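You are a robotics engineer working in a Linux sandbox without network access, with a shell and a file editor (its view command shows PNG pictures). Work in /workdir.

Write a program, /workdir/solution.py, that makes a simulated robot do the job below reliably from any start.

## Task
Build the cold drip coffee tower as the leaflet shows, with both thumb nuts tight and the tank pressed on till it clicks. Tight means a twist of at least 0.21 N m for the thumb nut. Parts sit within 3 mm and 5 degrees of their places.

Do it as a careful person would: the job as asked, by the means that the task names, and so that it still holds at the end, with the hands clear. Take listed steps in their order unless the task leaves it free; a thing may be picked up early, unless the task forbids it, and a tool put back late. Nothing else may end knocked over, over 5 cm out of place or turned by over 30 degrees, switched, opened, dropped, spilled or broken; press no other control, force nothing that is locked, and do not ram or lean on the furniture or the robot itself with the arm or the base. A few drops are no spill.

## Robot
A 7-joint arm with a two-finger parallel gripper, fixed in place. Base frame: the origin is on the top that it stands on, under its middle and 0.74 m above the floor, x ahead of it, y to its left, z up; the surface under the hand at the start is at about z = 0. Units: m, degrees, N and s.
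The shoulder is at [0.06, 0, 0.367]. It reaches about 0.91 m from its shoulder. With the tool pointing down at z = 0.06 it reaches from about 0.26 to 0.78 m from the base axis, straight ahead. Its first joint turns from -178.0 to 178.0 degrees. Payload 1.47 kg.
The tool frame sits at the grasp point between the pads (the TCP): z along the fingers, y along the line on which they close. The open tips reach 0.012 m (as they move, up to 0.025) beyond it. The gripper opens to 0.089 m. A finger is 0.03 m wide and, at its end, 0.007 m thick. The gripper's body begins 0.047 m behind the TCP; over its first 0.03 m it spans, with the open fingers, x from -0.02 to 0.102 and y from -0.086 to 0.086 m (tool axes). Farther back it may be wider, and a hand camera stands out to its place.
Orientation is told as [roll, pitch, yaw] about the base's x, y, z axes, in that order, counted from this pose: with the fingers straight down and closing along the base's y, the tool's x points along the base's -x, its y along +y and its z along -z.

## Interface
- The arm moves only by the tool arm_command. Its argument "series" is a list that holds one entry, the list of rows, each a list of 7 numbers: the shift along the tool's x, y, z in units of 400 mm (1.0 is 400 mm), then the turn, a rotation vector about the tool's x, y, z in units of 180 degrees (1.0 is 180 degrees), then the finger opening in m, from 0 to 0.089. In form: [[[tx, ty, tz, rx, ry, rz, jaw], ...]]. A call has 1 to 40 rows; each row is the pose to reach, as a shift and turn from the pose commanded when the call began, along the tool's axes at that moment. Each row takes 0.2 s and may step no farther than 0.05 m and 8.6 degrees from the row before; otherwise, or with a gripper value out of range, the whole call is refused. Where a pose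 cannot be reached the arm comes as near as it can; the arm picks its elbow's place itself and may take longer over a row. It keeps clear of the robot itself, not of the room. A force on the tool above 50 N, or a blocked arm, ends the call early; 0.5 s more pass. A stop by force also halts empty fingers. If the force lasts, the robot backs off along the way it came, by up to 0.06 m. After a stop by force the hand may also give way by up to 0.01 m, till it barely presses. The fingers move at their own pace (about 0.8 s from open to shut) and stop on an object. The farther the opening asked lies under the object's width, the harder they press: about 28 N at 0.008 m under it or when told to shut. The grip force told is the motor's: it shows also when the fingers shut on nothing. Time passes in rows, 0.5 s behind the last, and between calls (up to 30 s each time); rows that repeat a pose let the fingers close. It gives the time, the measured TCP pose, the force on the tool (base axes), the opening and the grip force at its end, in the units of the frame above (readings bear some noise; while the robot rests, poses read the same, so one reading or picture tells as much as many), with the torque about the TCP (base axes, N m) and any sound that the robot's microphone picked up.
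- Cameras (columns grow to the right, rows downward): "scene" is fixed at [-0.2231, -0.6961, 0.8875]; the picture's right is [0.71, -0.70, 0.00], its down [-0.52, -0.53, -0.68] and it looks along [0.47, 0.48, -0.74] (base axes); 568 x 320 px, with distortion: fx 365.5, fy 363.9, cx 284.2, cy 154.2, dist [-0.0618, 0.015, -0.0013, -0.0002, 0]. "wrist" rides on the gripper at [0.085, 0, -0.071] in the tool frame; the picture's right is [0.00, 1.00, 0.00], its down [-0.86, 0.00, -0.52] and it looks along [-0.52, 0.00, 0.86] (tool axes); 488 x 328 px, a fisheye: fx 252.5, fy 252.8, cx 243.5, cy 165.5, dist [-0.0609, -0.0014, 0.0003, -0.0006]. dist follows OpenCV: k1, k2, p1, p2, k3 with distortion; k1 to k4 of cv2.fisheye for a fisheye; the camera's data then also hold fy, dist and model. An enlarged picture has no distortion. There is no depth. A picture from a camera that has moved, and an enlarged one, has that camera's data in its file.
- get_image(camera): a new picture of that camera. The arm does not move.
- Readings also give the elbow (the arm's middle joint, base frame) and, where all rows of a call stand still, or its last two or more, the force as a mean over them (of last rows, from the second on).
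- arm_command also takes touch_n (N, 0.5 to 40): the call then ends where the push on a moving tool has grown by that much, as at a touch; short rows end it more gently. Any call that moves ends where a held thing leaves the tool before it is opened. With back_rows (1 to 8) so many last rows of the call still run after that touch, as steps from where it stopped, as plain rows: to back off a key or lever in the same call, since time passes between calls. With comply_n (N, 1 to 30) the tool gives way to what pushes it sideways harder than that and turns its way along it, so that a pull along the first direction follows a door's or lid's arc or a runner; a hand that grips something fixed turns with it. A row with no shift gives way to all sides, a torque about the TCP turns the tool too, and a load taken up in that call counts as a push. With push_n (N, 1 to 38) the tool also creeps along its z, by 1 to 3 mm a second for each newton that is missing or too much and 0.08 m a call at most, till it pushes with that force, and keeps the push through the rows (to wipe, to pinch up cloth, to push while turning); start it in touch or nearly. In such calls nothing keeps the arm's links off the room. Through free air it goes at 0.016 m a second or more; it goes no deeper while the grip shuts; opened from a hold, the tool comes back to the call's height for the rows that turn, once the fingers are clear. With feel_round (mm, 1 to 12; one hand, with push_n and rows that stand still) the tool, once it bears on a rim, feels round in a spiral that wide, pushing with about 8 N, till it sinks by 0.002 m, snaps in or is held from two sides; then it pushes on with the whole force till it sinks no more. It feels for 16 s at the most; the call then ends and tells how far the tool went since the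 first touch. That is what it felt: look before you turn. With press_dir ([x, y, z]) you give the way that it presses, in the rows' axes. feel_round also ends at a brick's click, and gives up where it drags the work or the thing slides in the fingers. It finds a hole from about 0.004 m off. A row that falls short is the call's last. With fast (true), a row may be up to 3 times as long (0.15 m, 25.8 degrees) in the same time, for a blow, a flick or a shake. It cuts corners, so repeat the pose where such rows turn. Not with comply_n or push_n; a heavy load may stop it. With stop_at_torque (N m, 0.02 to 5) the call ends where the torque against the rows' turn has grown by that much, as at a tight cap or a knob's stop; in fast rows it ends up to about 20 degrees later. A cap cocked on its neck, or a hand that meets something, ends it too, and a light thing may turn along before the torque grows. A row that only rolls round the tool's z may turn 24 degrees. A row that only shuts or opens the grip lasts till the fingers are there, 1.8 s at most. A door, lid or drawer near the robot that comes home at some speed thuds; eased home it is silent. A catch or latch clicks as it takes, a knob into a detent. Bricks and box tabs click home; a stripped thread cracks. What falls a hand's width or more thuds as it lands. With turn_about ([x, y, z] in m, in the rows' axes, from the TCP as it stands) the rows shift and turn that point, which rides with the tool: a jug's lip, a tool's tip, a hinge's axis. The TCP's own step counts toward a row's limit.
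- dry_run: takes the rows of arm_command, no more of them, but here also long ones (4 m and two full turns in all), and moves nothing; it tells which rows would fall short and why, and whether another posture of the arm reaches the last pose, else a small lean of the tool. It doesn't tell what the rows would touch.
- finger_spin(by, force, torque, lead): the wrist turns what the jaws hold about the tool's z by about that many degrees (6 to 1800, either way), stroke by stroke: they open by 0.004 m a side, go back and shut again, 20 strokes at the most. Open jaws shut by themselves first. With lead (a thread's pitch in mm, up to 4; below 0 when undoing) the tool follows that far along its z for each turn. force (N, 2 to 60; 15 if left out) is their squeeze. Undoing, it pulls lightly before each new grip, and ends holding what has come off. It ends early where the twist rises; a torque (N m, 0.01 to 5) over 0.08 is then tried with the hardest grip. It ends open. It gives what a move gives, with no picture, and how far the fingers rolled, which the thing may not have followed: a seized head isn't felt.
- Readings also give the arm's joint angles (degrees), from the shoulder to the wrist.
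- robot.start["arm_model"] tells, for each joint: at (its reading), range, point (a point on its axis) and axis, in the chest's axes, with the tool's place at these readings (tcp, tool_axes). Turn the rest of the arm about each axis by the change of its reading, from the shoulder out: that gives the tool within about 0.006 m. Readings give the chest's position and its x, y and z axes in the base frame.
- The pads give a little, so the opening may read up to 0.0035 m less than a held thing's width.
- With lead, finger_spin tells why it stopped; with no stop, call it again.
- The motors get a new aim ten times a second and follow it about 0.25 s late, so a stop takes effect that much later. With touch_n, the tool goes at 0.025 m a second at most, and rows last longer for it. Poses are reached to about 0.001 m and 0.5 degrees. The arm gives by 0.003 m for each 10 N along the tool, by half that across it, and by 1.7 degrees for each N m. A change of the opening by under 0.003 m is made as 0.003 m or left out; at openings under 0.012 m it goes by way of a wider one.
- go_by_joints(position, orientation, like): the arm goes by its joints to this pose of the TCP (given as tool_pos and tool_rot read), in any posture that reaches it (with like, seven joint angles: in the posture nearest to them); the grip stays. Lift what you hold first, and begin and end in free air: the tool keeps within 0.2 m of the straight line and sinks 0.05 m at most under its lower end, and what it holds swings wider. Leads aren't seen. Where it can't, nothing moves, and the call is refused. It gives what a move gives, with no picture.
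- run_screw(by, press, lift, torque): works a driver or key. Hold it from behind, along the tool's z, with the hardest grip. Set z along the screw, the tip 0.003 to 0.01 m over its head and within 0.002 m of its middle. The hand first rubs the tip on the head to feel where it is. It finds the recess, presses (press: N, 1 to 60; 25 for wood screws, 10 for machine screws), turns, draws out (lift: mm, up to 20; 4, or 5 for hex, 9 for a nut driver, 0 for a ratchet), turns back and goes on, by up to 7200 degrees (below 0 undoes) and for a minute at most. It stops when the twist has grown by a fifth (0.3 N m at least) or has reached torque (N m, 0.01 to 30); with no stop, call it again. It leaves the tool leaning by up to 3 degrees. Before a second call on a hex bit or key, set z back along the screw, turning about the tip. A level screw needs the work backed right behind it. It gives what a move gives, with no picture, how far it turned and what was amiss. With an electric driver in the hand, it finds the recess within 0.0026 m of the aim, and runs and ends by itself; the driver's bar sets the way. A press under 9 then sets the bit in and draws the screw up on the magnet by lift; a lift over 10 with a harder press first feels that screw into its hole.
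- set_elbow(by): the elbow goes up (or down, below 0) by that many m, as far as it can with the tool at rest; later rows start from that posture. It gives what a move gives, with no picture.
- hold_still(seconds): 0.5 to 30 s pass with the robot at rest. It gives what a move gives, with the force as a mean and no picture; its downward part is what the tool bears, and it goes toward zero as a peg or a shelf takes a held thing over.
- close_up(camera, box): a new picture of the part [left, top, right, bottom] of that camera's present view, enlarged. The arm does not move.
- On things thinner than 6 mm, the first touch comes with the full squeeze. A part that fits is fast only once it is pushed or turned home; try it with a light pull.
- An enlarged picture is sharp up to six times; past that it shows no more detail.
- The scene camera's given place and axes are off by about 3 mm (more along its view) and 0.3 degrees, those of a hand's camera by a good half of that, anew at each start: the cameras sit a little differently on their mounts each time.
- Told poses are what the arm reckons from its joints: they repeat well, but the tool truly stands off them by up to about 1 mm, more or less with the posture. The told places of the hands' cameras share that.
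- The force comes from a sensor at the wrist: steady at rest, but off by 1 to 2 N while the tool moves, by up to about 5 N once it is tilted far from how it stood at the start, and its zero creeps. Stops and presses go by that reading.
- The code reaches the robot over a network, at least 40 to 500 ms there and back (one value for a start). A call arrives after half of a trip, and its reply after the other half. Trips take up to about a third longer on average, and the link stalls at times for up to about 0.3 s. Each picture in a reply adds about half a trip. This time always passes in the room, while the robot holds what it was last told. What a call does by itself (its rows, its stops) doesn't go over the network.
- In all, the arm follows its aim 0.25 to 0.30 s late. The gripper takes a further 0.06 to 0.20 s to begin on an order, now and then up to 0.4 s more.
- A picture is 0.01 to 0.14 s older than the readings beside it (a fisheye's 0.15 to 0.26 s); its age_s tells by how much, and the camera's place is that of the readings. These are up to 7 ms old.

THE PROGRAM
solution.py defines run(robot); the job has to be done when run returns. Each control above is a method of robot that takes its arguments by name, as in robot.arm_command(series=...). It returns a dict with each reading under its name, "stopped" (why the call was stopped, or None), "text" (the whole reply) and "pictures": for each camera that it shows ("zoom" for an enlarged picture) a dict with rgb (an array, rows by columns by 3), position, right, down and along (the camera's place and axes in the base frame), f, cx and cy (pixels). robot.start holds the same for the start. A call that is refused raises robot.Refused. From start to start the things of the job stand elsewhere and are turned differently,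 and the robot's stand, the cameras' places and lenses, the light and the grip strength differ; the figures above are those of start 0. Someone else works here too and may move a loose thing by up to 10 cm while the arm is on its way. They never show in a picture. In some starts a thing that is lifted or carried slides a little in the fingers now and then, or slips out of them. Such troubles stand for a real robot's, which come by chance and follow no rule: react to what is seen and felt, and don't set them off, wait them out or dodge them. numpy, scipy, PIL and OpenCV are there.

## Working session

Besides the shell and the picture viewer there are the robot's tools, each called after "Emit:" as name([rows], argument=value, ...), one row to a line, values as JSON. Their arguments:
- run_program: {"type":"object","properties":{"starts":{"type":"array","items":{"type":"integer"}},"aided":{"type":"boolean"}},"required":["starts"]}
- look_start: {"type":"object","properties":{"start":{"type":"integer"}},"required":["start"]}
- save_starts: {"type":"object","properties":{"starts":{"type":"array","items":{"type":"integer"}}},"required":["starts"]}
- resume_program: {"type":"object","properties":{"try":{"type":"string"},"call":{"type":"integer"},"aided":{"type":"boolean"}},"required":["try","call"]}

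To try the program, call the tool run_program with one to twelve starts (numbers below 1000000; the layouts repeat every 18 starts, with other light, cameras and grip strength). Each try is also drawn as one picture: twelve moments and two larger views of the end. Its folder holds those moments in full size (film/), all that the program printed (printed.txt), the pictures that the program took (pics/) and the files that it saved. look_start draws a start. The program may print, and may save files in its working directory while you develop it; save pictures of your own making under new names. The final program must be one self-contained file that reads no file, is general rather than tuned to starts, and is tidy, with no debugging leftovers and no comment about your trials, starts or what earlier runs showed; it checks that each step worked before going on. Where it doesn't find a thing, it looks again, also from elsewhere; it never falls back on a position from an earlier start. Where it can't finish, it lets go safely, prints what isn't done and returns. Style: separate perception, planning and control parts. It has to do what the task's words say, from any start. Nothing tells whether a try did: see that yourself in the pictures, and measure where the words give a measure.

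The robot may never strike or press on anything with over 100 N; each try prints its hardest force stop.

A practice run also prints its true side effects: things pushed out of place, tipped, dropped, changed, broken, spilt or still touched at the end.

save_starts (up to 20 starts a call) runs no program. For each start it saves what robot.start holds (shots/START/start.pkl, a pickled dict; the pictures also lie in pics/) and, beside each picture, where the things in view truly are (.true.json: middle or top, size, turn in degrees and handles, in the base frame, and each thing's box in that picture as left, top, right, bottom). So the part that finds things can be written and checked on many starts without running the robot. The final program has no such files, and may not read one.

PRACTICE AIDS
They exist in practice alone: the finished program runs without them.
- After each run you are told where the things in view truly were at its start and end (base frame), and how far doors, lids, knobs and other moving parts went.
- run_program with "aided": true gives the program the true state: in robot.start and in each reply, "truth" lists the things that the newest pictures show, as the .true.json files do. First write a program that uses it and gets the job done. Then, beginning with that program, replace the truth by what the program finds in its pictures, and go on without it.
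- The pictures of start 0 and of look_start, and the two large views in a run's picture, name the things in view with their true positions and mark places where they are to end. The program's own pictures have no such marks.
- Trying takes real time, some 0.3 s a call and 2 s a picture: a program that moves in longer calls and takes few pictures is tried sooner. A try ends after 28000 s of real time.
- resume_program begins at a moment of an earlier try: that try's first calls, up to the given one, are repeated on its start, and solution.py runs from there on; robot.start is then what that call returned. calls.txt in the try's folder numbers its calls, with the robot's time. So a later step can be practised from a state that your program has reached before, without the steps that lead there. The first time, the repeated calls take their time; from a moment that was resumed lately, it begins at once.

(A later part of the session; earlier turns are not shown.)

```bash
cd /workdir; cat src/35_detect.py src/50_plan.py
```

```text
# ======================================================================================
# Perception: finding things by their colours
# ======================================================================================

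def table_tint(views):
    """The table top's log red/green and green/blue ratios; other colours are told against them."""
    ratios = np.concatenate([-np.diff(view.levels, axis=2)[view.rgb[..., 2] > 70][::7] for view in views])
    return np.median(ratios[(ratios[:, 0] < -0.07) & (ratios[:, 1] < -0.07)], axis=0)


def materials(view, tint):
    """For each material, how much each pixel looks like it (0 to 1)."""
    levels = cv2.GaussianBlur(view.levels, (0, 0), np.clip(view.focal[0] / 800, 0.6, 1.5))
    red, yellow = np.moveaxis(-np.diff(levels, axis=2) - tint, 2, 0)
    off, green = np.hypot(red, yellow), yellow - red
    bare = levels[..., 1][(off < 0.05) & (view.rgb[..., 2] > 40)]
    light = levels[..., 1] - (max(4.7, np.percentile(bare, 60)) if bare.size > 2000 else 4.8)
    grey, lit = ramp(red, 0.38, 0.26) * ramp(yellow, 0.42, 0.3), ramp(light, -0.7, -0.4)
    brass = ramp(green, 0.28, 0.42) * ramp(yellow, 0.3, 0.5) * ramp(light, -1.9, -1.4)
    sheen = cv2.GaussianBlur(np.clip(green - 0.4 * red, -0.08, 0.08), (0, 0), np.clip(view.focal[0] / 300, 0.8, 4))
    return {"anything": np.maximum(ramp(off, 0.07, 0.13), ramp(light, -1.3, -1.7)),
            "glass": ramp(sheen, 0.01, 0.036) * ramp(red, 0.2, 0.13) * lit,
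            "white": ramp(red, 0.06, 0.11) * ramp(yellow, 0.03, 0.08) * grey * lit,
            "black": grey * ramp(light, -0.4, -0.7) * np.maximum(ramp(red, 0.01, 0.06), ramp(light, -0.9, -1.3)),
            "wood": ramp(red, 0.22, 0.35),
            "walnut": ramp(red, 0.2, 0.36) * ramp(light, -0.2, -0.5) * np.maximum(ramp(green, 0.06, -0.04), ramp(light, -1.5, -1.9)),
            "beech": ramp(red, 0.22, 0.33) * ramp(green, -0.02, 0.08) * ramp(light, -1.5, -1.1) * (1 - brass),
            "brass": brass,
            "amber": ramp(red, 0.08, 0.16) * ramp(yellow, 0.08, 0.16) * ramp(light, -1.7, -1.3)}


LAYERS, CELL = (0.003, 0.013, 0.025, 0.04, 0.055, 0.07, 0.1), 0.003


@lru_cache(maxsize=None)
def templates(kind, tilt):
    """For each turn of a part at that tilt: its pose, and kernels that weigh a material inside against outside."""
    found = []
    period = 360 if kind.round and not kind.reversible else 180
    for yaw in [0] if kind.round and tilt % 180 == 0 else range(0, period, 20 if kind.round else 10):
        thing = Thing(kind, pose(axes=turn(Z, yaw)) @ kind.resting(tilt))
        solids = [s.grown(0, 0.003) for s in thing.solids if s.material]
        half = CELL * (4.5 + np.abs(thing.skin(0.05)[:, :2]).max() // CELL)
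        grid = ground_grid((-half, -half), (half, half), CELL) + (CELL / 2, CELL / 2, 0)
        kernels = {}
        for level, material in itertools.product(LAYERS, sorted({s.material for s in solids})):
            inside = np.min([s.distance(grid + Z * level) for s in solids if s.material == material], axis=0) < 0
            outside = np.abs(ndimage.distance_transform_edt(~inside) - 2.4) < 1.05
            if inside.sum() > 4:
                kernels[material, level] = np.float32(inside / inside.sum() - 0.7 * outside / outside.sum())
        found.append((thing.at, kernels))
    return found


class Finder:
    """Finds things within radius of a point on the table, from pictures of the wrist camera."""

    def __init__(self, world, views, around, radius, ruled_out=()):
        self.views = [copy(view) for view in views]
        corners = world.table.skin(2.0)
        self.grid = ground_grid(np.maximum(around - radius - 0.1, corners.min(0)),
                                np.minimum(around + radius + 0.1, corners.max(0)), CELL).astype(float)
        self.region = np.linalg.norm((self.grid - around)[..., :2], axis=2) < radius
        self.region &= world.table.grown(-0.01, 1).distance(self.grid) < 0
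        for spot in ruled_out:
            self.region &= np.linalg.norm((self.grid - spot)[..., :2], axis=2) > 0.02
        self.grid[..., 2] = world.ground(self.grid)
        self.layers, self.screens = {}, []
        for view in self.views:
            view.free = view.open_pixels()
        self._hide(STAND + world.standing())

    def _hide(self, solids):
        self.screens += solids
        for view in self.views:
            view.paint(view.free, [s.grown(0.001, 0.001) for s in solids], 0)

    def _layer(self, material, level):
        """How much the views, taken together, show that material at that level over the ground."""
        if level not in self.layers:
            points, total = self.grid + Z * level, 0
            for view in self.views:
                weights = 1 / ((points - view.eye) ** 2).sum(-1).astype(np.float32) ** 2
                pixels = view.project(points).astype(np.float32)
                images = [image * view.free for image in view.materials.values()] + [view.free]
                total += np.array([cv2.remap(image, pixels, None, cv2.INTER_LINEAR) for image in images]) * weights
            self.layers[level] = dict(zip(self.views[0].materials, total[:-1] / (total[-1] + 0.5)))
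        return self.layers[level][material]

    def _unclaimed(self, thing):
        return min(s.distance(thing.middle) for s in self.screens) > 0.006

    def _seeds(self, kind, tilt, count):
        """The most likely poses of a part of that kind at that tilt, roughly."""
        turns = templates(kind, tilt)
        scores = np.array([np.mean([cv2.filter2D(self._layer(*key), -1, kernel, borderType=cv2.BORDER_CONSTANT)
                                    for key, kernel in kernels.items()], axis=0) for _, kernels in turns])
        best = scores.max(0) * self.region
        cells = np.argwhere((best == ndimage.maximum_filter(best, 9)) & (best > 0.08))
        seeds = (Thing(kind, shifted(turns[scores[:, i, j].argmax()][0], self.grid[i, j]))
                 for i, j in sorted(cells, key=lambda cell: -best[tuple(cell)]))
        return list(itertools.islice(filter(self._unclaimed, seeds), count))

    def views_of(self, thing, count=4):
        """The nearest views that show thing."""
        points = thing.skin(0.03)
        shown = [view for view in self.views if view.inside(points).mean() > 0.3]
        return sorted(shown, key=lambda view: np.linalg.norm(view.eye - thing.middle))[:count]

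    def _candidates(self, kind, tilts, count):
        """Seeds moved to where their colours end at their outlines, each with how well they do."""
        slack = (0.005, 0.005, 0.0003, 0, 0, 8)
        found = [fit(seed, self.views_of(seed), slack, (0.012, 0.005), colour_response, self.screens)
                 for tilt in tilts for seed in self._seeds(kind, tilt, count)]
        return [(thing, score) for thing, score in found if score > 0.2]

    def _gain(self, thing):
        """The area in square cm that the thing would explain, less the area that speaks against it."""
        solids, gains = [s for s in thing.solids if s.material], []
        for view in self.views_of(thing):
            cover = np.zeros(view.rgb.shape[:2], np.float32)
            view.paint(cover, solids, 1)
            like = np.max([view.materials[s.material] for s in solids], axis=0)
            pixel = 100 * np.linalg.norm(view.eye - thing.middle) / view.focal[0]
            gains.append(((like - 0.4) * cover * view.free).sum() * pixel ** 2)
        return np.mean(gains) if gains else 0.0

    def _choose(self, kinds, pool, worth):
        """Takes the worthiest things from the pool, one for each of the kinds at most."""
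        kinds, chosen = list(kinds), []
        while True:
            pool = [entry for entry in pool if entry[0].kind in kinds and self._unclaimed(entry[0])]
            worths = [worth(*entry) for entry in pool]
            if max(worths, default=0) <= 0:
                return chosen
            chosen.append(pool.pop(int(np.argmax(worths)))[0])
            kinds.remove(chosen[-1].kind)
            self._hide(chosen[-1].solids)

    def guess(self, kinds, toppled=False):
        """Where things of these kinds seem to be, by their colours.

        Unless they may have toppled, only parts that roll are looked for on their sides."""
        pool = []
        for kind in dict.fromkeys(kinds if self.views else []):
            tilts = kind.stances if toppled else [0, 90] if kind.rolls else [0]
            pool += self._candidates(kind, tilts, 3 + 2 * kinds.count(kind))
        return self._choose(kinds, pool, lambda thing, score: self._gain(thing) * score ** 2
                            * (1.3 if thing.tilt < 5 else 1) - 0.03)

    def _propped(self, thing):
        """Poses that look much like that of thing, but lean on something."""
        sight = thing.middle - self.views[0].eye
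        for tilt, yaw in itertools.product((18, 45), range(0, 360, 45)):
            seed = Thing(thing.kind, pose(axes=turn(Z, yaw)) @ thing.kind.resting(tilt))
            middle = thing.middle + sight * (seed.middle[2] - thing.middle[2]) / sight[2]
            yield Thing(thing.kind, shifted(seed.at, middle - seed.middle))

    def identify(self, kinds):
        """The things of these kinds whose edges the views, being enlarged pictures, bear out."""
        def refined(thing, slack):
            thing = fit(thing, self.views, slack, (0.004, 0.0015), screens=self.screens)[0]
            return thing, evidence(thing, self.views, self.screens)[0]

        def worth(thing, _):
            share, length = evidence(thing, self.views, self.screens)
            return (share - 0.4) * length * (1.1 if thing.tilt < 5 else 1) - 0.035 if share > convincing(thing.kind) else 0

        pool = []
        for kind in dict.fromkeys(kinds):
            matches = self._candidates(kind, kind.stances, 2)
            pool += [refined(thing, (0.002, 0.002, 0.0005, 0, 0, 3)) for thing, score in matches if score > 0.28]
            likeliest, score = max(matches, key=lambda match: match[1], default=(None, 0))
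            if score > 0.6 and kind.round and kind.height < 0.03 and not any(share > 0.88 for _, share in pool):
                pool += [refined(seed, (0.003, 0.003, 0.001, 8, 8, 8)) for seed in self._propped(likeliest)]
        return self._choose(kinds, pool, worth)


# ======================================================================================
# Planning: postures, ways and grasps
# ======================================================================================

TOWER_TOP, SPOT_TOP = ROD_TOP + 0.03, 0.12


def clearance(points, solids, radii=0.0, enough=0.06):
    """The least distance from the points (or balls) to the solids, counted up to enough."""
    middle = (points.min(0) + points.max(0)) / 2
    spread = np.linalg.norm(points - middle, axis=1).max() + np.max(radii)
    near = [s for s in solids if s.distance(middle) < spread + enough]
    return min([enough] + [(s.distance(points) - radii).min() for s in near])


def along(poses, step):
    """Poses at most step apart on the straight legs between the given ones."""
    yield poses[0]
    for A, B in zip(poses, poses[1:]):
        count = max(1, int(np.ceil(gap(A, B)[0] / step)))
        for k in range(count):
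            yield between(A, B, (k + 1) / count)


def load_points(kind, hold):
    """Points on the hand and on the part that it holds, in the tool's frame."""
    return np.vstack([hand_points(hold.width)[::3], Thing(kind, inverse(hold.tool)).skin(0.008)])


@dataclass
class Way:
    """Straight legs from a pose in free air, reached with joints, down to where the hand has a part at pose at."""
    joints: np.ndarray
    poses: list
    at: np.ndarray
    jaw: float
    room: float


@dataclass
class Move:
    """How thing is taken, and the free spot where it is set down if it cannot go straight to its seat."""
    thing: Thing
    hold: Hold
    pick: Way
    spot: np.ndarray = None


class Planner:
    ARM_ROOM, TRAVEL_ROOM, HAND_ROOM, AMPLE_ROOM, OWN_ROOM = 0.022, 0.028, 0.0025, 0.008, 0.009

    def __init__(self, kinematics, world):
        self.kinematics, self.world = kinematics, world

    def arm_margin(self, joints, solids, own_room=ARM_ROOM):
        """How much more room the arm's links have than they need."""
        if not self.kinematics.allows(joints):
            return -1.0
        centres, radii = self.kinematics.balls(joints)
        folded = np.linalg.norm(centres[:2, None] - centres[10:], axis=2) - radii[:2, None] - radii[10:]
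        own = min(clearance(centres, POLE, radii), clearance(centres[10:], STAND, radii[10:]), folded.min())
        return min(clearance(centres, solids + [self.world.table], radii) - self.ARM_ROOM, own - own_room)

    def hand_margin(self, tool, points, solids):
        return clearance(apply(tool, points), solids + STAND + POLE + [self.world.table]) - self.TRAVEL_ROOM

    def posture(self, target, points):
        """Joint angles that put the tool at target in free air, or None."""
        solids = self.world.shunned()
        if self.hand_margin(target, points, solids) < 0:
            return None
        return next((q for q in self.kinematics.postures(target) if self.arm_margin(q, solids) > 0.003), None)

    def vantage(self, point, level, spin=0, screens=()):
        """Joint angles at which the camera, level high, looks at point past the screens; None if there are none.

        The hand's turn is near spin, counted from the camera standing outward."""
        pitches = (15, 0, 30, -12, 42)
        turns = sorted(range(-135, 136, 45), key=lambda other: abs(other - spin))
        for spin, pitch in sorted(itertools.product(turns, pitches),
                                  key=lambda pair: turns.index(pair[0]) + 1.5 * pitches.index(pair[1])):
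            axes = tool_axes(bearing(point - SHOULDER) + 180 + spin, pitch)
            sight = axes @ CAMERA[:3, 2]
            eye = point + sight * (level - point[2]) / sight[2]
            if not hidden(point, eye, screens):
                joints = self.posture(pose(eye - axes @ CAMERA[:3, 3], axes), hand_points(OPEN)[::3])
                if joints is not None and -42 < joints[1] and abs(joints[2]) < 50:
                    return joints
        return None

    def can_shift(self, joints, target, points):
        """Whether the tool can go a short way straight to target."""
        joints, solids = self.kinematics.solve(target, joints), self.world.solids()
        return self.arm_margin(joints, solids, 0.012) > 0 and self.hand_margin(target, points, solids) > -0.018

    def follow(self, poses, solids):
        """Joint angles at the first pose from which the arm can follow the straight legs, or None."""
        for start in self.kinematics.postures(poses[0]):
            joints = start
            for k, stop in enumerate(along(poses, 0.05)):
                before, joints = joints, self.kinematics.solve(stop, joints)
                if self.arm_margin(joints, solids, 0.012 if k else 0.025) < 0 or np.abs(joints - before).max() > 90:
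                    break
            else:
                return start
        return None

    def _rises(self, joints):
        """The same posture, and postures higher up and nearer to the middle of the reach."""
        yield joints
        tool = self.kinematics.forward(joints)
        outward = (tool[:3, 3] - SHOULDER) * (1, 1, 0)
        inward = unit(outward) * np.clip(np.linalg.norm(outward), 0.33, 0.55) - outward
        for level, share in ((0.22, 0), (0.32, 0), (0.42, 0), (0.42, 1), (0.52, 1)):
            if level > tool[2, 3] + 0.03:
                raised = self.kinematics.solve(shifted(tool, Z * (level - tool[2, 3]) + share * inward), joints)
                if raised is not None:
                    yield raised
        if abs(joints[2]) > 20:
            yield np.array([joints[0], 0, joints[2], 102, 0, 78, joints[6]])
        for spread in (0, -25, 25):
            yield np.array([joints[0] + joints[2] + spread, 0, 0, 102, 0, 78, joints[6]])

    def _chain(self, stops, points, leeway):
        """The shortest chain of stops from the first to the last that leaves enough room; None if there is none."""
        solids, last = self.world.shunned(), len(stops) - 1

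        def margins(joints):
            return leeway + np.array([self.arm_margin(joints, solids),
                                      self.hand_margin(self.kinematics.forward(joints), points, solids)])

        first_lack, last_lack = (np.maximum(0.002 - margins(end), 0) for end in (stops[0], stops[last]))
        free = {k for k in range(1, last) if margins(stops[k]).min() > 0} | {last}

        def passable(a, b):
            count = int(np.ceil(np.abs((stops[b] - stops[a]) * (1, 1, 1, 1, 0.5, 0.5, 0.3)).max() / 2.5)) + 1
            for share in sorted(np.linspace(0, 1, count + 1)[1:], key=lambda s: abs(s - 0.5)):
                excused = np.maximum(first_lack * (a == 0) * (1 - share ** 2),
                                     last_lack * (b == last) * (1 - (1 - share) ** 2))
                if (margins(stops[a] + share * (stops[b] - stops[a])) + excused).min() < 0:
                    return False
            return True

        queue, reached = [(0.0, [0])], set()
        while queue:
            cost, path = heapq.heappop(queue)
            if path[-1] in reached or len(path) > 1 and not passable(*path[-2:]):
                continue
            if path[-1] == last:
                return [stops[k] for k in path[1:]]
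            reached.add(path[-1])
            for k in free - reached:
                heapq.heappush(queue, (cost + 40 + np.abs(stops[k] - stops[path[-1]])[:6].max(), path + [k]))
        return None

    def route(self, start, goal, points):
        """Postures to pass on the way from start to goal; the joints move evenly from each to the next."""
        stops = list(self._rises(start)) + list(self._rises(goal))[::-1]
        chance = np.random.default_rng(0)
        for leeway, count in (((0, 0), 0), ((0.005, 0.012), 0), ((0.005, 0.012), 100)):
            detours = [stops[k] + chance.normal(size=7) * chance.uniform(4, 20) for k in chance.integers(len(stops), size=count)]
            chain = self._chain(stops[:1] + detours + stops[1:], points, np.array(leeway))
            if chain:
                return chain
        raise Trouble("there is no free way for the arm")

    def way(self, thing, at, hold, rises):
        """The way down to a hand that takes or leaves thing at the pose at; None if it is barred.

        Rises are the way's corners as seen from its end."""
        tool, part = at @ hold.tool, Thing(thing.kind, at)
        poses = [shifted(tool, rise) for rise in rises[::-1]] + [tool]
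        lowest = apply(tool, hand_points(hold.width))[:, 2].min()
        others = [s for s in self.world.solids(without=thing) + self.world.board_solids() if s.top > lowest - 0.0003]
        if lowest < 0.0005:
            return None
        for spare in (0.018, 0.012, 0.007):
            jaw = round(min(OPEN, hold.width + spare), 3)
            points = np.vstack([hand_points(jaw), finger_points(hold.width)])
            if clearance(apply(tool, points), STAND + POLE) < self.OWN_ROOM:
                continue
            room = min(clearance(apply(T, points), others) for T in along([shifted(tool, rises[0]), tool], 0.03))
            if room > self.AMPLE_ROOM or room > self.HAND_ROOM and spare < 0.01:
                break
        else:
            return None
        if clearance(apply(tool, palm_points()), part.solids) < 0.004:
            return None
        load = part.skin(0.006)
        for T in along(poses, 0.03):
            hand = apply(T, hand_points(jaw))
            if (clearance(hand, others) < self.HAND_ROOM or clearance(hand, STAND + POLE) < self.OWN_ROOM
                    or clearance(load + T[:3, 3] - tool[:3, 3], STAND) < 0.003):
                return None
        joints = self.follow(poses, others)
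        return None if joints is None else Way(joints, poses, at, jaw, room)

    def _best(self, ways, enough=4):
        """The roomiest of the first few ways that are not barred."""
        found = []
        for way in ways:
            if way is not None:
                found.append(way)
                if way.room > 2 * self.AMPLE_ROOM or len(found) == enough:
                    break
        return max(found, key=lambda way: way.room, default=None)

    def _turns(self, thing, hold):
        """The poses of the part that look alike; those come first that put the hand's camera outward."""
        step = 15 if thing.kind.round else 180
        alike = [thing.at]
        if thing.kind.reversible:
            alike.append(thing.at @ pose(Z * thing.kind.height, turn(X, 180)))
        options = []
        for at in alike:
            if abs(at[2, 2]) < 0.95 and thing.kind.round:
                level = unit(np.cross(Z, at[:3, 2]))
                at = pose(at[:3, 3], np.column_stack([np.cross(level, at[:3, 2]), level, at[:3, 2]]))
            options += [at @ pose(axes=turn(Z, spin)) for spin in range(0, 360, step)]
        outward = unit((thing.middle - SHOULDER) * (1, 1, 0))
        tools = [(at, at @ hold.tool) for at in options]
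        tools = [(at, tool) for at, tool in tools if tool[2, 2] < -0.15 and abs(tool[2, 1]) < 0.55]
        return [at for at, tool in sorted(tools, key=lambda pair: -pair[1][:3, 0] @ outward)]

    def pick(self, thing, hold):
        outward = unit((thing.middle - SHOULDER) * (1, 1, 0))
        rolled = abs(hold.tool[2, 1]) > 0.05
        outs = (0.03, 0.08) if rolled or STAND[0].distance(thing.middle) < 0.16 else (0,)
        return self._best(self.way(thing, at, hold, [Z * 0.018, Z * 0.04 + 0.03 * outward * rolled, Z * 0.12 + out * outward])
                          for at in self._turns(thing, hold) for out in outs)

    def place(self, thing, goal, hold, top):
        """The way down to goal; at its start the part's foot hangs at the level top at least."""
        rise = max(0.05, top - goal[2, 3])
        return self._best(self.way(thing, at, hold, [Z * rise]) for at in self._turns(Thing(thing.kind, goal), hold))

    def free_spots(self, thing, tilt):
        """Poses at that tilt on the table, with room round them and in easy reach; roomy ones near thing come first."""
        world = self.world
        spots = ground_grid((-0.6, -0.7), (0.7, 0.7), 0.04).reshape(-1, 3).astype(float)
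        others = world.solids(without=thing) + world.board_solids() + STAND
        room = np.min([s.distance(spots + Z * s.at[2, 3].clip(0, 0.08)) - 0.03 * (s.top > 0.15) for s in others], axis=0)
        room -= max(thing.kind.radius, thing.kind.height / 2 * bool(tilt))
        inside = (np.abs(apply(inverse(world.table.at), spots)[:, :2]) < np.array(world.table.half[:2]) - 0.08).all(1)
        reach = np.linalg.norm((spots - SHOULDER)[:, :2], axis=1)
        cost = np.linalg.norm(spots - thing.middle, axis=1) * 0.05 - np.minimum(room, 0.09)
        good = inside & (reach > 0.3) & (reach < 0.6) & (room > 0.025)
        return [pose(spot, turn(Z, bearing(spot - SHOULDER) + spin)) @ thing.kind.resting(tilt)
                for spot in spots[good][np.argsort(cost[good])][:10] for spin in ((0, 180, 90, -90) if tilt else (90,))]

    def spot_for(self, thing, hold, later=(), tilt=0):
        """A free spot where thing can be set down with hold, and be taken again with one of the later holds."""
        for spot in self.free_spots(thing, tilt):
            if self.place(thing, spot, hold, SPOT_TOP):
                at, thing.at = thing.at, spot
                good = not later or any(self.pick(thing, other) for other in later)
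                thing.at = at
                if good:
                    return spot
        return None

    def _aside(self, thing, later=()):
        """A move that stands thing up on a free spot, or failing that, lays it where it can be stood up."""
        kind = thing.kind
        stance = min(kind.stances, key=lambda tilt: abs(tilt - thing.tilt))
        for tilt, wanted in ((0, later), (stance, [hold for hold in kind.fetching if hold.tool[2, 2] < -0.5]))[:1 + bool(stance)]:
            for hold in (*kind.fitting, *kind.fetching):
                pick = self.pick(thing, hold)
                spot = pick and self.spot_for(thing, hold.shut, wanted, tilt)
                if spot is not None:
                    return Move(thing, hold, pick, spot)
        return None

    def move(self, things, seat):
        """The next move that brings one of the things to seat: straight, by way of a free spot, or by clearing the way."""
        kind = things[0].kind
        holds = []
        for hold in kind.fitting:
            if self.place(things[0], seat, hold.shut, TOWER_TOP):
                holds.append(hold)
                for thing in things:
                    pick = self.pick(thing, hold)
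                    if pick:
                        return Move(thing, hold, pick)
        if not holds:
            raise Trouble(f"the hand cannot bring the {kind.name} to its place")
        neighbours = sorted(set(self.world.loose) - set(things), key=lambda t: np.linalg.norm(t.middle - things[0].middle))
        moves = itertools.chain((self._aside(thing, holds) for thing in things),
                                (self._aside(t) for t in neighbours if np.linalg.norm(t.middle - things[0].middle) < 0.13))
        move = next(filter(None, moves), None)
        if move is None:
            raise Trouble(f"the hand cannot get at the {kind.name}")
        return move
```

```bash
cd /workdir; cat src/70_arm.py src/75_scout.py src/80_hand.py
```

```text
# ======================================================================================
# Control: the arm
# ======================================================================================

class Arm:
    """Moves the tool in the base frame and keeps the newest readings."""

    def __init__(self, robot, planner):
        self.robot, self.planner = robot, planner
        self.jaw, self.clicks = OPEN, 0
        self._read(robot.start)

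    def _read(self, reply, aim=None):
        """Takes in a reply; aim is the pose last commanded, if that is known."""
        self.reply, self.stopped, self.resting = reply, reply["stopped"], False
        self.at = pose(reply["tool_pos"], tool_axes(*reply["tool_rot"][::-1]))
        self.joints, self.opening = np.array(reply["joint angles"]), reply["opening"]
        self.aim = self.at if aim is None else aim
        self.clicks += any(line.startswith("heard") and ("snap" in line or "click" in line)
                           for line in reply["text"].splitlines())
        return self.stopped

    def _row(self, target):
        step = inverse(self.aim) @ target
        spin = Rotation.from_matrix(step[:3, :3]).as_rotvec(degrees=True)
        return [float(v) for v in (*step[:3, 3] / 0.4, *spin / 180, self.jaw)]

    def line(self, target, step=0.04, **how):
        """Goes straight to target in rows of that length, and tells why it stopped short, if it did."""
        start, (length, angle) = self.aim, gap(self.aim, target)
        count = int(np.clip(np.ceil(max(length / step, angle / 7)), 1, 40))
        rows = [self._row(between(start, target, (k + 1) / count)) for k in range(count)]
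        if self._read(self.robot.arm_command(series=[rows], **how), target):
            way = target[:3, 3] - start[:3, 3]
            on_line = between(start, target, np.clip((self.at - start)[:3, 3] @ way / (way @ way + 1e-9), 0, 1))
            self.aim = on_line if gap(on_line, self.at)[0] < 0.002 and gap(on_line, self.at)[1] < 1 else self.at
        return self.stopped

    def go(self, target, **how):
        """Goes straight to target, where nothing should be in the way."""
        if self.line(target, **how):
            raise Trouble(f"the arm was stopped: {self.stopped}")

    def rise(self, level):
        if level > self.aim[2, 3]:
            self.line(shifted(self.aim, Z * (level - self.aim[2, 3])))

    def _by_joints(self, joints):
        target = self.planner.kinematics.forward(joints)
        angles = Rotation.from_matrix(target[:3, :3] @ TOOL_DOWN).as_euler("xyz", degrees=True)
        try:
            reply = self.robot.go_by_joints(position=target[:3, 3].tolist(), orientation=angles.tolist(), like=joints.tolist())
        except self.robot.Refused:
            if gap(self.aim, target)[0] > 0.3:
                raise Trouble("the arm finds no way") from None
            return self.go(target)
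        if self._read(reply, None if reply["stopped"] else target):
            raise Trouble(f"the arm was stopped: {self.stopped}")

    def travel(self, goal, points):
        """Goes by joints to the posture goal; points are the hand and its load, in the tool's frame."""
        for stop in self.planner.route(self.joints, goal, points):
            start = self.joints
            count = int(np.ceil(np.abs((stop - start) * (1, 1.2, 1, 1, 0.7, 0.7, 0.3)).max() / 65))
            for k in range(count):
                self._by_joints(start + (stop - start) * (k + 1) / count)

    def rest(self):
        """Lets the arm come to rest."""
        if not self.resting:
            self._read(self.robot.hold_still(seconds=0.5), self.aim)
            self.resting = True

    def set_jaw(self, opening):
        opening = float(np.clip(opening, 0, OPEN))
        if opening != self.jaw:
            self.jaw = opening
            self.line(self.aim)

    def push_down(self, force, rows=6, **how):
        """Pushes straight down with that force."""
        down = (self.aim[:3, :3].T @ -Z).tolist()
        self._read(self.robot.arm_command(series=[[self._row(self.aim)] * rows], push_n=force, press_dir=down, **how))

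    def spin(self, degrees, torque, lead):
        """Turns what lies between the jaws like a nut, and tells whether the twist rose to the torque."""
        self._read(self.robot.finger_spin(by=degrees, force=15, torque=torque, lead=lead))
        return "rose to the torque" in self.reply["text"]


# ======================================================================================
# Control: looking about
# ======================================================================================

class Scout:
    """Takes the camera about with an empty hand, and enters what it finds into the world."""

    def __init__(self, arm, camera, planner):
        self.arm, self.camera, self.planner, self.world = arm, camera, planner, planner.world

    def visit(self, joints):
        """Goes to that posture, and tells whether it got there."""
        if joints is None:
            return False
        try:
            self.arm.set_jaw(OPEN)
            self.arm.travel(joints, hand_points(OPEN)[::3])
        except Trouble:
            return False
        return True

    def _pictures(self, postures):
        postures = sorted((joints for joints in postures if joints is not None), key=lambda q: q[0] + q[2])
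        return [self.camera.whole() for joints in postures if self.visit(joints)]

    def _survey(self, spin):
        """Pictures of the whole table."""
        depth, width, _ = self.world.table.half
        spots = [apply(self.world.table.at, (u * depth, v * width, 0.02))
                 for u in (-0.45, 0.4) for v in (-0.72, -0.36, 0, 0.36, 0.72)]
        outward = [(spot - SHOULDER) * (1, 1, 0) for spot in spots]
        spots = [spot - out + unit(out) * np.clip(np.linalg.norm(out), 0.2, 0.72) for spot, out in zip(spots, outward)]
        return self._pictures(self.planner.vantage(spot, 0.45, spin) for spot in spots)

    def _finder(self, views, ruled_out=()):
        return Finder(self.world, views, self.world.table.at[:3, 3], 1.0, ruled_out)

    def _find_leaflet(self, views):
        for foot in self._finder(views).guess([LEAFLET_FOOT]):
            facing = pose(axes=turn(Z, 180 * (foot.at[:3, 1] @ self.world.table.at[:3, 0] < 0)))
            leaflet = fit(Thing(LEAFLET, foot.at @ facing), views, (0.01, 0.01, 0.0005, 0.2, 0.2, 3), (0.025, 0.01, 0.005))[0]
            self.world.fixtures = leaflet.solids + [s.moved(leaflet.at) for s in LEAFLET_PROP]

    def _calibrate(self):
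        """Looks at the base from four sides, which shows how the camera sits on the hand."""
        base, looks = self.world.base, []
        yaws = [bearing(base.at[:3, 0]) + 45 + 90 * k for k in range(4)]
        for yaw in sorted(yaws, key=lambda yaw: wrap(180 + bearing(base.middle - SHOULDER) - yaw)):
            if self.visit(self.planner.posture(pose(base.at[:3, 3] + Z * 0.31, tool_axes(yaw)), hand_points(OPEN)[::3])):
                views = [self.camera.zoom(apply(base.at, (x, 0, ROD_TOP)), 0.02) for x in (-ROD_X, ROD_X)]
                views += [self.camera.zoom(apply(base.at, Z * PLATE_TOP), 0.06), self.camera.whole()]
                looks.append([view for view in views if view is not None])
        if len(looks) < 2:
            raise Trouble("the base cannot be looked at from enough sides")
        self.camera.error, self.world.base = calibrate(base, looks)

    def explore(self):
        """Finds the leaflet, the base, the boards and the parts."""
        self.arm.rise(0.36)
        views = []
        for spin in (0, 90, -90):
            views += self._survey(spin)
            self.camera.learn_tint(views)
            self._find_leaflet(views)
            self.world.base = next(iter(self._finder(views).guess([BASE])), None)
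            if self.world.fixtures and self.world.base:
                break
        else:
            raise Trouble("the base or the leaflet is not to be seen")
        self.world.unknown = 0.09
        self._calibrate()
        views = [view.mount(self.camera.error) for view in views]
        self.world.boards = self._finder(views).guess([PEG_BOARD, RACK])
        self._sift(views, self.world.table.at[:3, 3], 1.0)
        self._search_table(lambda missing: missing)
        self._turn_peg_board()

    def _turn_peg_board(self):
        """The pegs are on the side where the long sleeves stand."""
        for board in self.world.boards:
            sides = [apply(inverse(board.at), thing.middle)[1] for thing in self.world.loose if thing.kind is LONG_SLEEVE]
            if board.kind is PEG_BOARD and sum(sides) < 0:
                board.at = board.at @ pose(axes=turn(Z, 180))

    def _inspect(self, guesses, spin):
        """Looks closely at each guess, and enters the parts that are truly there."""
        def screens(guess):
            return STAND + self.world.standing() + [s for other in guesses if other is not guess for s in other.solids]

        def peak(guess):
            return guess.middle + Z * 0.002

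        waiting = sorted(guesses, key=lambda guess: bearing(guess.middle - SHOULDER))
        while waiting:
            first = waiting.pop(0)
            joints = self.planner.vantage(peak(first), 0.36, spin, screens(first))
            if not self.visit(joints if joints is not None else self.planner.vantage(peak(first), 0.42, spin)):
                continue
            others = [guess for guess in waiting if self.camera.shows_well(guess, screens(guess))]
            for guess in [first] + others:
                view = self.camera.zoom(guess.skin(0.02), 0.03)
                if view is not None:
                    self.world.loose += Finder(self.world, [view], guess.middle, 0.035).identify(list(dict.fromkeys(PARTS)))
            waiting = [guess for guess in waiting if guess not in others]

    def _sift(self, views, around, radius, spin=0):
        """Inspects the spots where the views suggest a missing part, the likeliest first."""
        ruled_out = []
        for toppled, vague in ((False, 0), (False, 0), (True, 0), (False, 3)):
            if not self.world.missing() or not views:
                break
            finder = Finder(self.world, views, around, radius, ruled_out)
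            guesses = finder.guess([SOMETHING] * vague or self.world.missing(), toppled)
            self._inspect(guesses, spin)
            ruled_out += [guess.middle for guess in guesses]

    def _search_table(self, wanted):
        """Surveys the table from other sides as long as wanted(missing kinds) holds."""
        for spin in (70, -70):
            if wanted(self.world.missing()):
                self._sift(self._survey(spin), self.world.table.at[:3, 3], 1.0, spin)

    def search(self, kind, around):
        """Takes stock again round a point where a part went astray; if it is not there, on the whole table."""
        around = around * (1, 1, 0)
        self.world.loose = [t for t in self.world.loose if np.linalg.norm((t.middle - around)[:2]) > 0.12]
        views = self._pictures(self.planner.vantage(around, 0.42, spin) for spin in (0, 90, -90))
        self._sift(views, around, 0.25)
        self._search_table(lambda missing: kind in missing)

    def find_tower(self):
        """Finds the base again after it has been shifted."""
        base, unknown = self.world.base, self.world.unknown
        self.world.unknown = World.unknown
        views = self._pictures(self.planner.vantage(base.at[:3, 3], 0.52, spin) for spin in (0, 90, -90))
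        self.world.unknown = unknown
        for guess in Finder(replace(self.world, base=None, built=[]), views, base.at[:3, 3], 0.2).guess([BASE]):
            guess.at = guess.at @ pose(axes=turn(Z, 180 * (guess.at[:3, 0] @ base.at[:3, 0] < 0)))
            self.world.move_tower(fit(guess, views, SHIFTED, (0.008, 0.003))[0].at)


# ======================================================================================
# Control: taking parts and setting them down
# ======================================================================================

class Astray(Trouble):
    """A part is not where it was; it should be somewhere round a point."""

    def __init__(self, message, around):
        super().__init__(message)
        self.around = around


class TowerShifted(Trouble):
    """The base is not where it was."""


class Hand:
    """Takes a part, keeps track of how it sits between the fingers, and lets go of it."""

    def __init__(self, arm, camera, planner):
        self.arm, self.camera, self.planner, self.world = arm, camera, planner, planner.world
        self.kind = self.hold = self.bias = self.origin = None
        self.way_out, self.free_level = [], 0.0

    @property
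    def part(self):
        return Thing(self.kind, self.arm.at @ inverse(self.hold.tool))

    @property
    def points(self):
        return load_points(self.kind, self.hold)

    def _look(self, thing):
        return self.camera.zoom(thing.skin(0.01), 0.012)

    def _sight(self, move, views):
        """Adds a look at the part to the views, and gives the way's poses for where the part shows in them."""
        thing, way = move.thing, move.pick
        view = self._look(thing)
        if view is not None:
            views.append(view)
            propped = min(abs(thing.tilt - tilt) for tilt in (0, 90, 180)) > 5
            seen, _ = local_fit(Thing(thing.kind, way.at), views, PROPPED if propped else SHIFTED, self.world.standing(thing))
            if seen is None:
                raise Astray(f"the {thing.kind.name} is not where it was", thing.middle)
            thing.at = seen.at
        poses = [(thing.at if views else way.at) @ inverse(way.at) @ T for T in way.poses]
        if gap(poses[-1], way.poses[-1])[0] > np.clip(way.room - 0.001, 0.002, 0.008):
            raise Trouble(f"the {thing.kind.name} stands aside from where it was expected")
        return poses

    def _feel_to(self, target, thing, step):
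        if self.arm.line(target, step, touch_n=5) and gap(self.arm.at, target)[0] > 0.003:
            raise Astray(f"the hand met something on its way to the {thing.kind.name}", thing.middle)

    def _approach(self, move):
        """Goes down the way to the part, by sight."""
        views = []
        self.arm.set_jaw(move.pick.jaw)
        self.arm.travel(move.pick.joints, hand_points(move.pick.jaw)[::3])
        poses = self._sight(move, views)
        self.way_out = poses[-2::-1]
        for target in poses[1:-1]:
            self._feel_to(target, move.thing, 0.04)
        poses = self._sight(move, views)
        if gap(self.arm.aim, poses[-2])[0] > 0.0015:
            self.arm.go(poses[-2])
        self._feel_to(poses[-1], move.thing, 0.003)
        self.way_out = poses[-2::-1]

    def take(self, move):
        """Takes the part and lifts it clear."""
        thing, width = move.thing, move.hold.width
        self._approach(move)
        self.arm.set_jaw(width - 0.012)
        self.arm.rest()
        if not -0.006 < self.arm.opening - width < 0.005:
            self.arm.set_jaw(move.pick.jaw)
            raise Astray(f"the fingers did not close on the {thing.kind.name}", thing.middle)
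        self.world.loose.remove(thing)
        view, across, planned = self._look(thing), self.arm.at[:3, 1] * (1, 1, 0), thing.at @ move.hold.tool
        centred = shifted(planned, across * (across @ (self.arm.at - planned)[:3, 3])) @ inverse(move.hold.shut.tool)
        centred = Thing(thing.kind, centred)
        gripped = local_fit(centred, [view], GRIPPED, self.world.standing())[0] or centred
        self.kind, self.hold, self.origin = thing.kind, Hold(width, inverse(gripped.at) @ self.arm.at), move.pick
        self.bias = inverse((local_fit(gripped, [view], HELD, self.world.standing())[0] or gripped).at) @ gripped.at
        self.withdraw()
        self.check()

    def withdraw(self):
        """Goes back up into free air, the way it came."""
        for target in self.way_out:
            if target[2, 3] > self.arm.at[2, 3] + 0.002:
                self.arm.go(target)
        self.arm.rise(self.free_level)
        self.way_out, self.free_level = [], 0.0

    def holds(self):
        return self.hold is not None and self.arm.opening > self.hold.width - 0.007

    def check(self):
        """Looks how the part sits in the fingers by now."""
        view = self._look(self.part)
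        if not self.holds():
            raise Trouble(f"the {self.kind.name} slipped out of the fingers")
        held, firm = local_fit(self.part, [view], HELD)
        slid, loose = local_fit(self.part, [view], SLID, frame=self.arm.at)
        seen = slid if loose > firm + 0.06 else held
        if seen is not None and gap(seen.at @ self.bias, self.part.at)[0] > 0.0006:
            self.hold = Hold(self.hold.width, inverse(seen.at @ self.bias) @ self.arm.at)

    def lower(self, level, slowly, touch=4):
        """Lowers the tool to level, the last stretch slowly, and tells whether it touched something before."""
        for aim, step in ((level + slowly, 0.04), (level, 0.0015)):
            drop = self.arm.aim[2, 3] - aim
            if drop > 0.002 and self.arm.line(shifted(self.arm.aim, -Z * drop), step, touch_n=touch):
                return True
        return False

    def let_go(self, jaw):
        """Opens the fingers and gives the part as it was left."""
        part = self.part
        self.arm.set_jaw(jaw)
        self.kind = self.hold = None
        return part

    def set_down(self, spot):
        """Stands the part on the table at spot."""
        way = self.planner.place(self.part, spot, self.hold, SPOT_TOP)
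        if way is None:
            raise Trouble(f"the {self.kind.name} cannot be set down there")
        self.arm.travel(way.joints, self.points)
        self.check()
        tool = way.at @ self.hold.tool
        self.arm.go(shifted(tool, Z * (way.poses[0][2, 3] - tool[2, 3])))
        self.free_level = way.poses[0][2, 3]
        self.lower(tool[2, 3] - 0.006, slowly=0.016)
        self.world.loose.append(Thing(self.let_go(way.jaw).kind, way.at))
        self.withdraw()

    def put_back(self):
        """Leaves the part where it was taken."""
        way = self.origin
        self.arm.travel(way.joints, self.points)
        self.way_out = way.poses[-2::-1]
        for target in way.poses[1:]:
            if self.arm.line(target, 0.005, touch_n=4):
                break
        self.world.loose.append(Thing(self.let_go(way.jaw).kind, way.at))
        self.withdraw()

    def empty(self):
        """Sets down what it holds, and rises into free air."""
        self.withdraw()
        if self.holds():
            spot = self.planner.spot_for(self.part, self.hold)
            self.put_back() if spot is None else self.set_down(spot)
```

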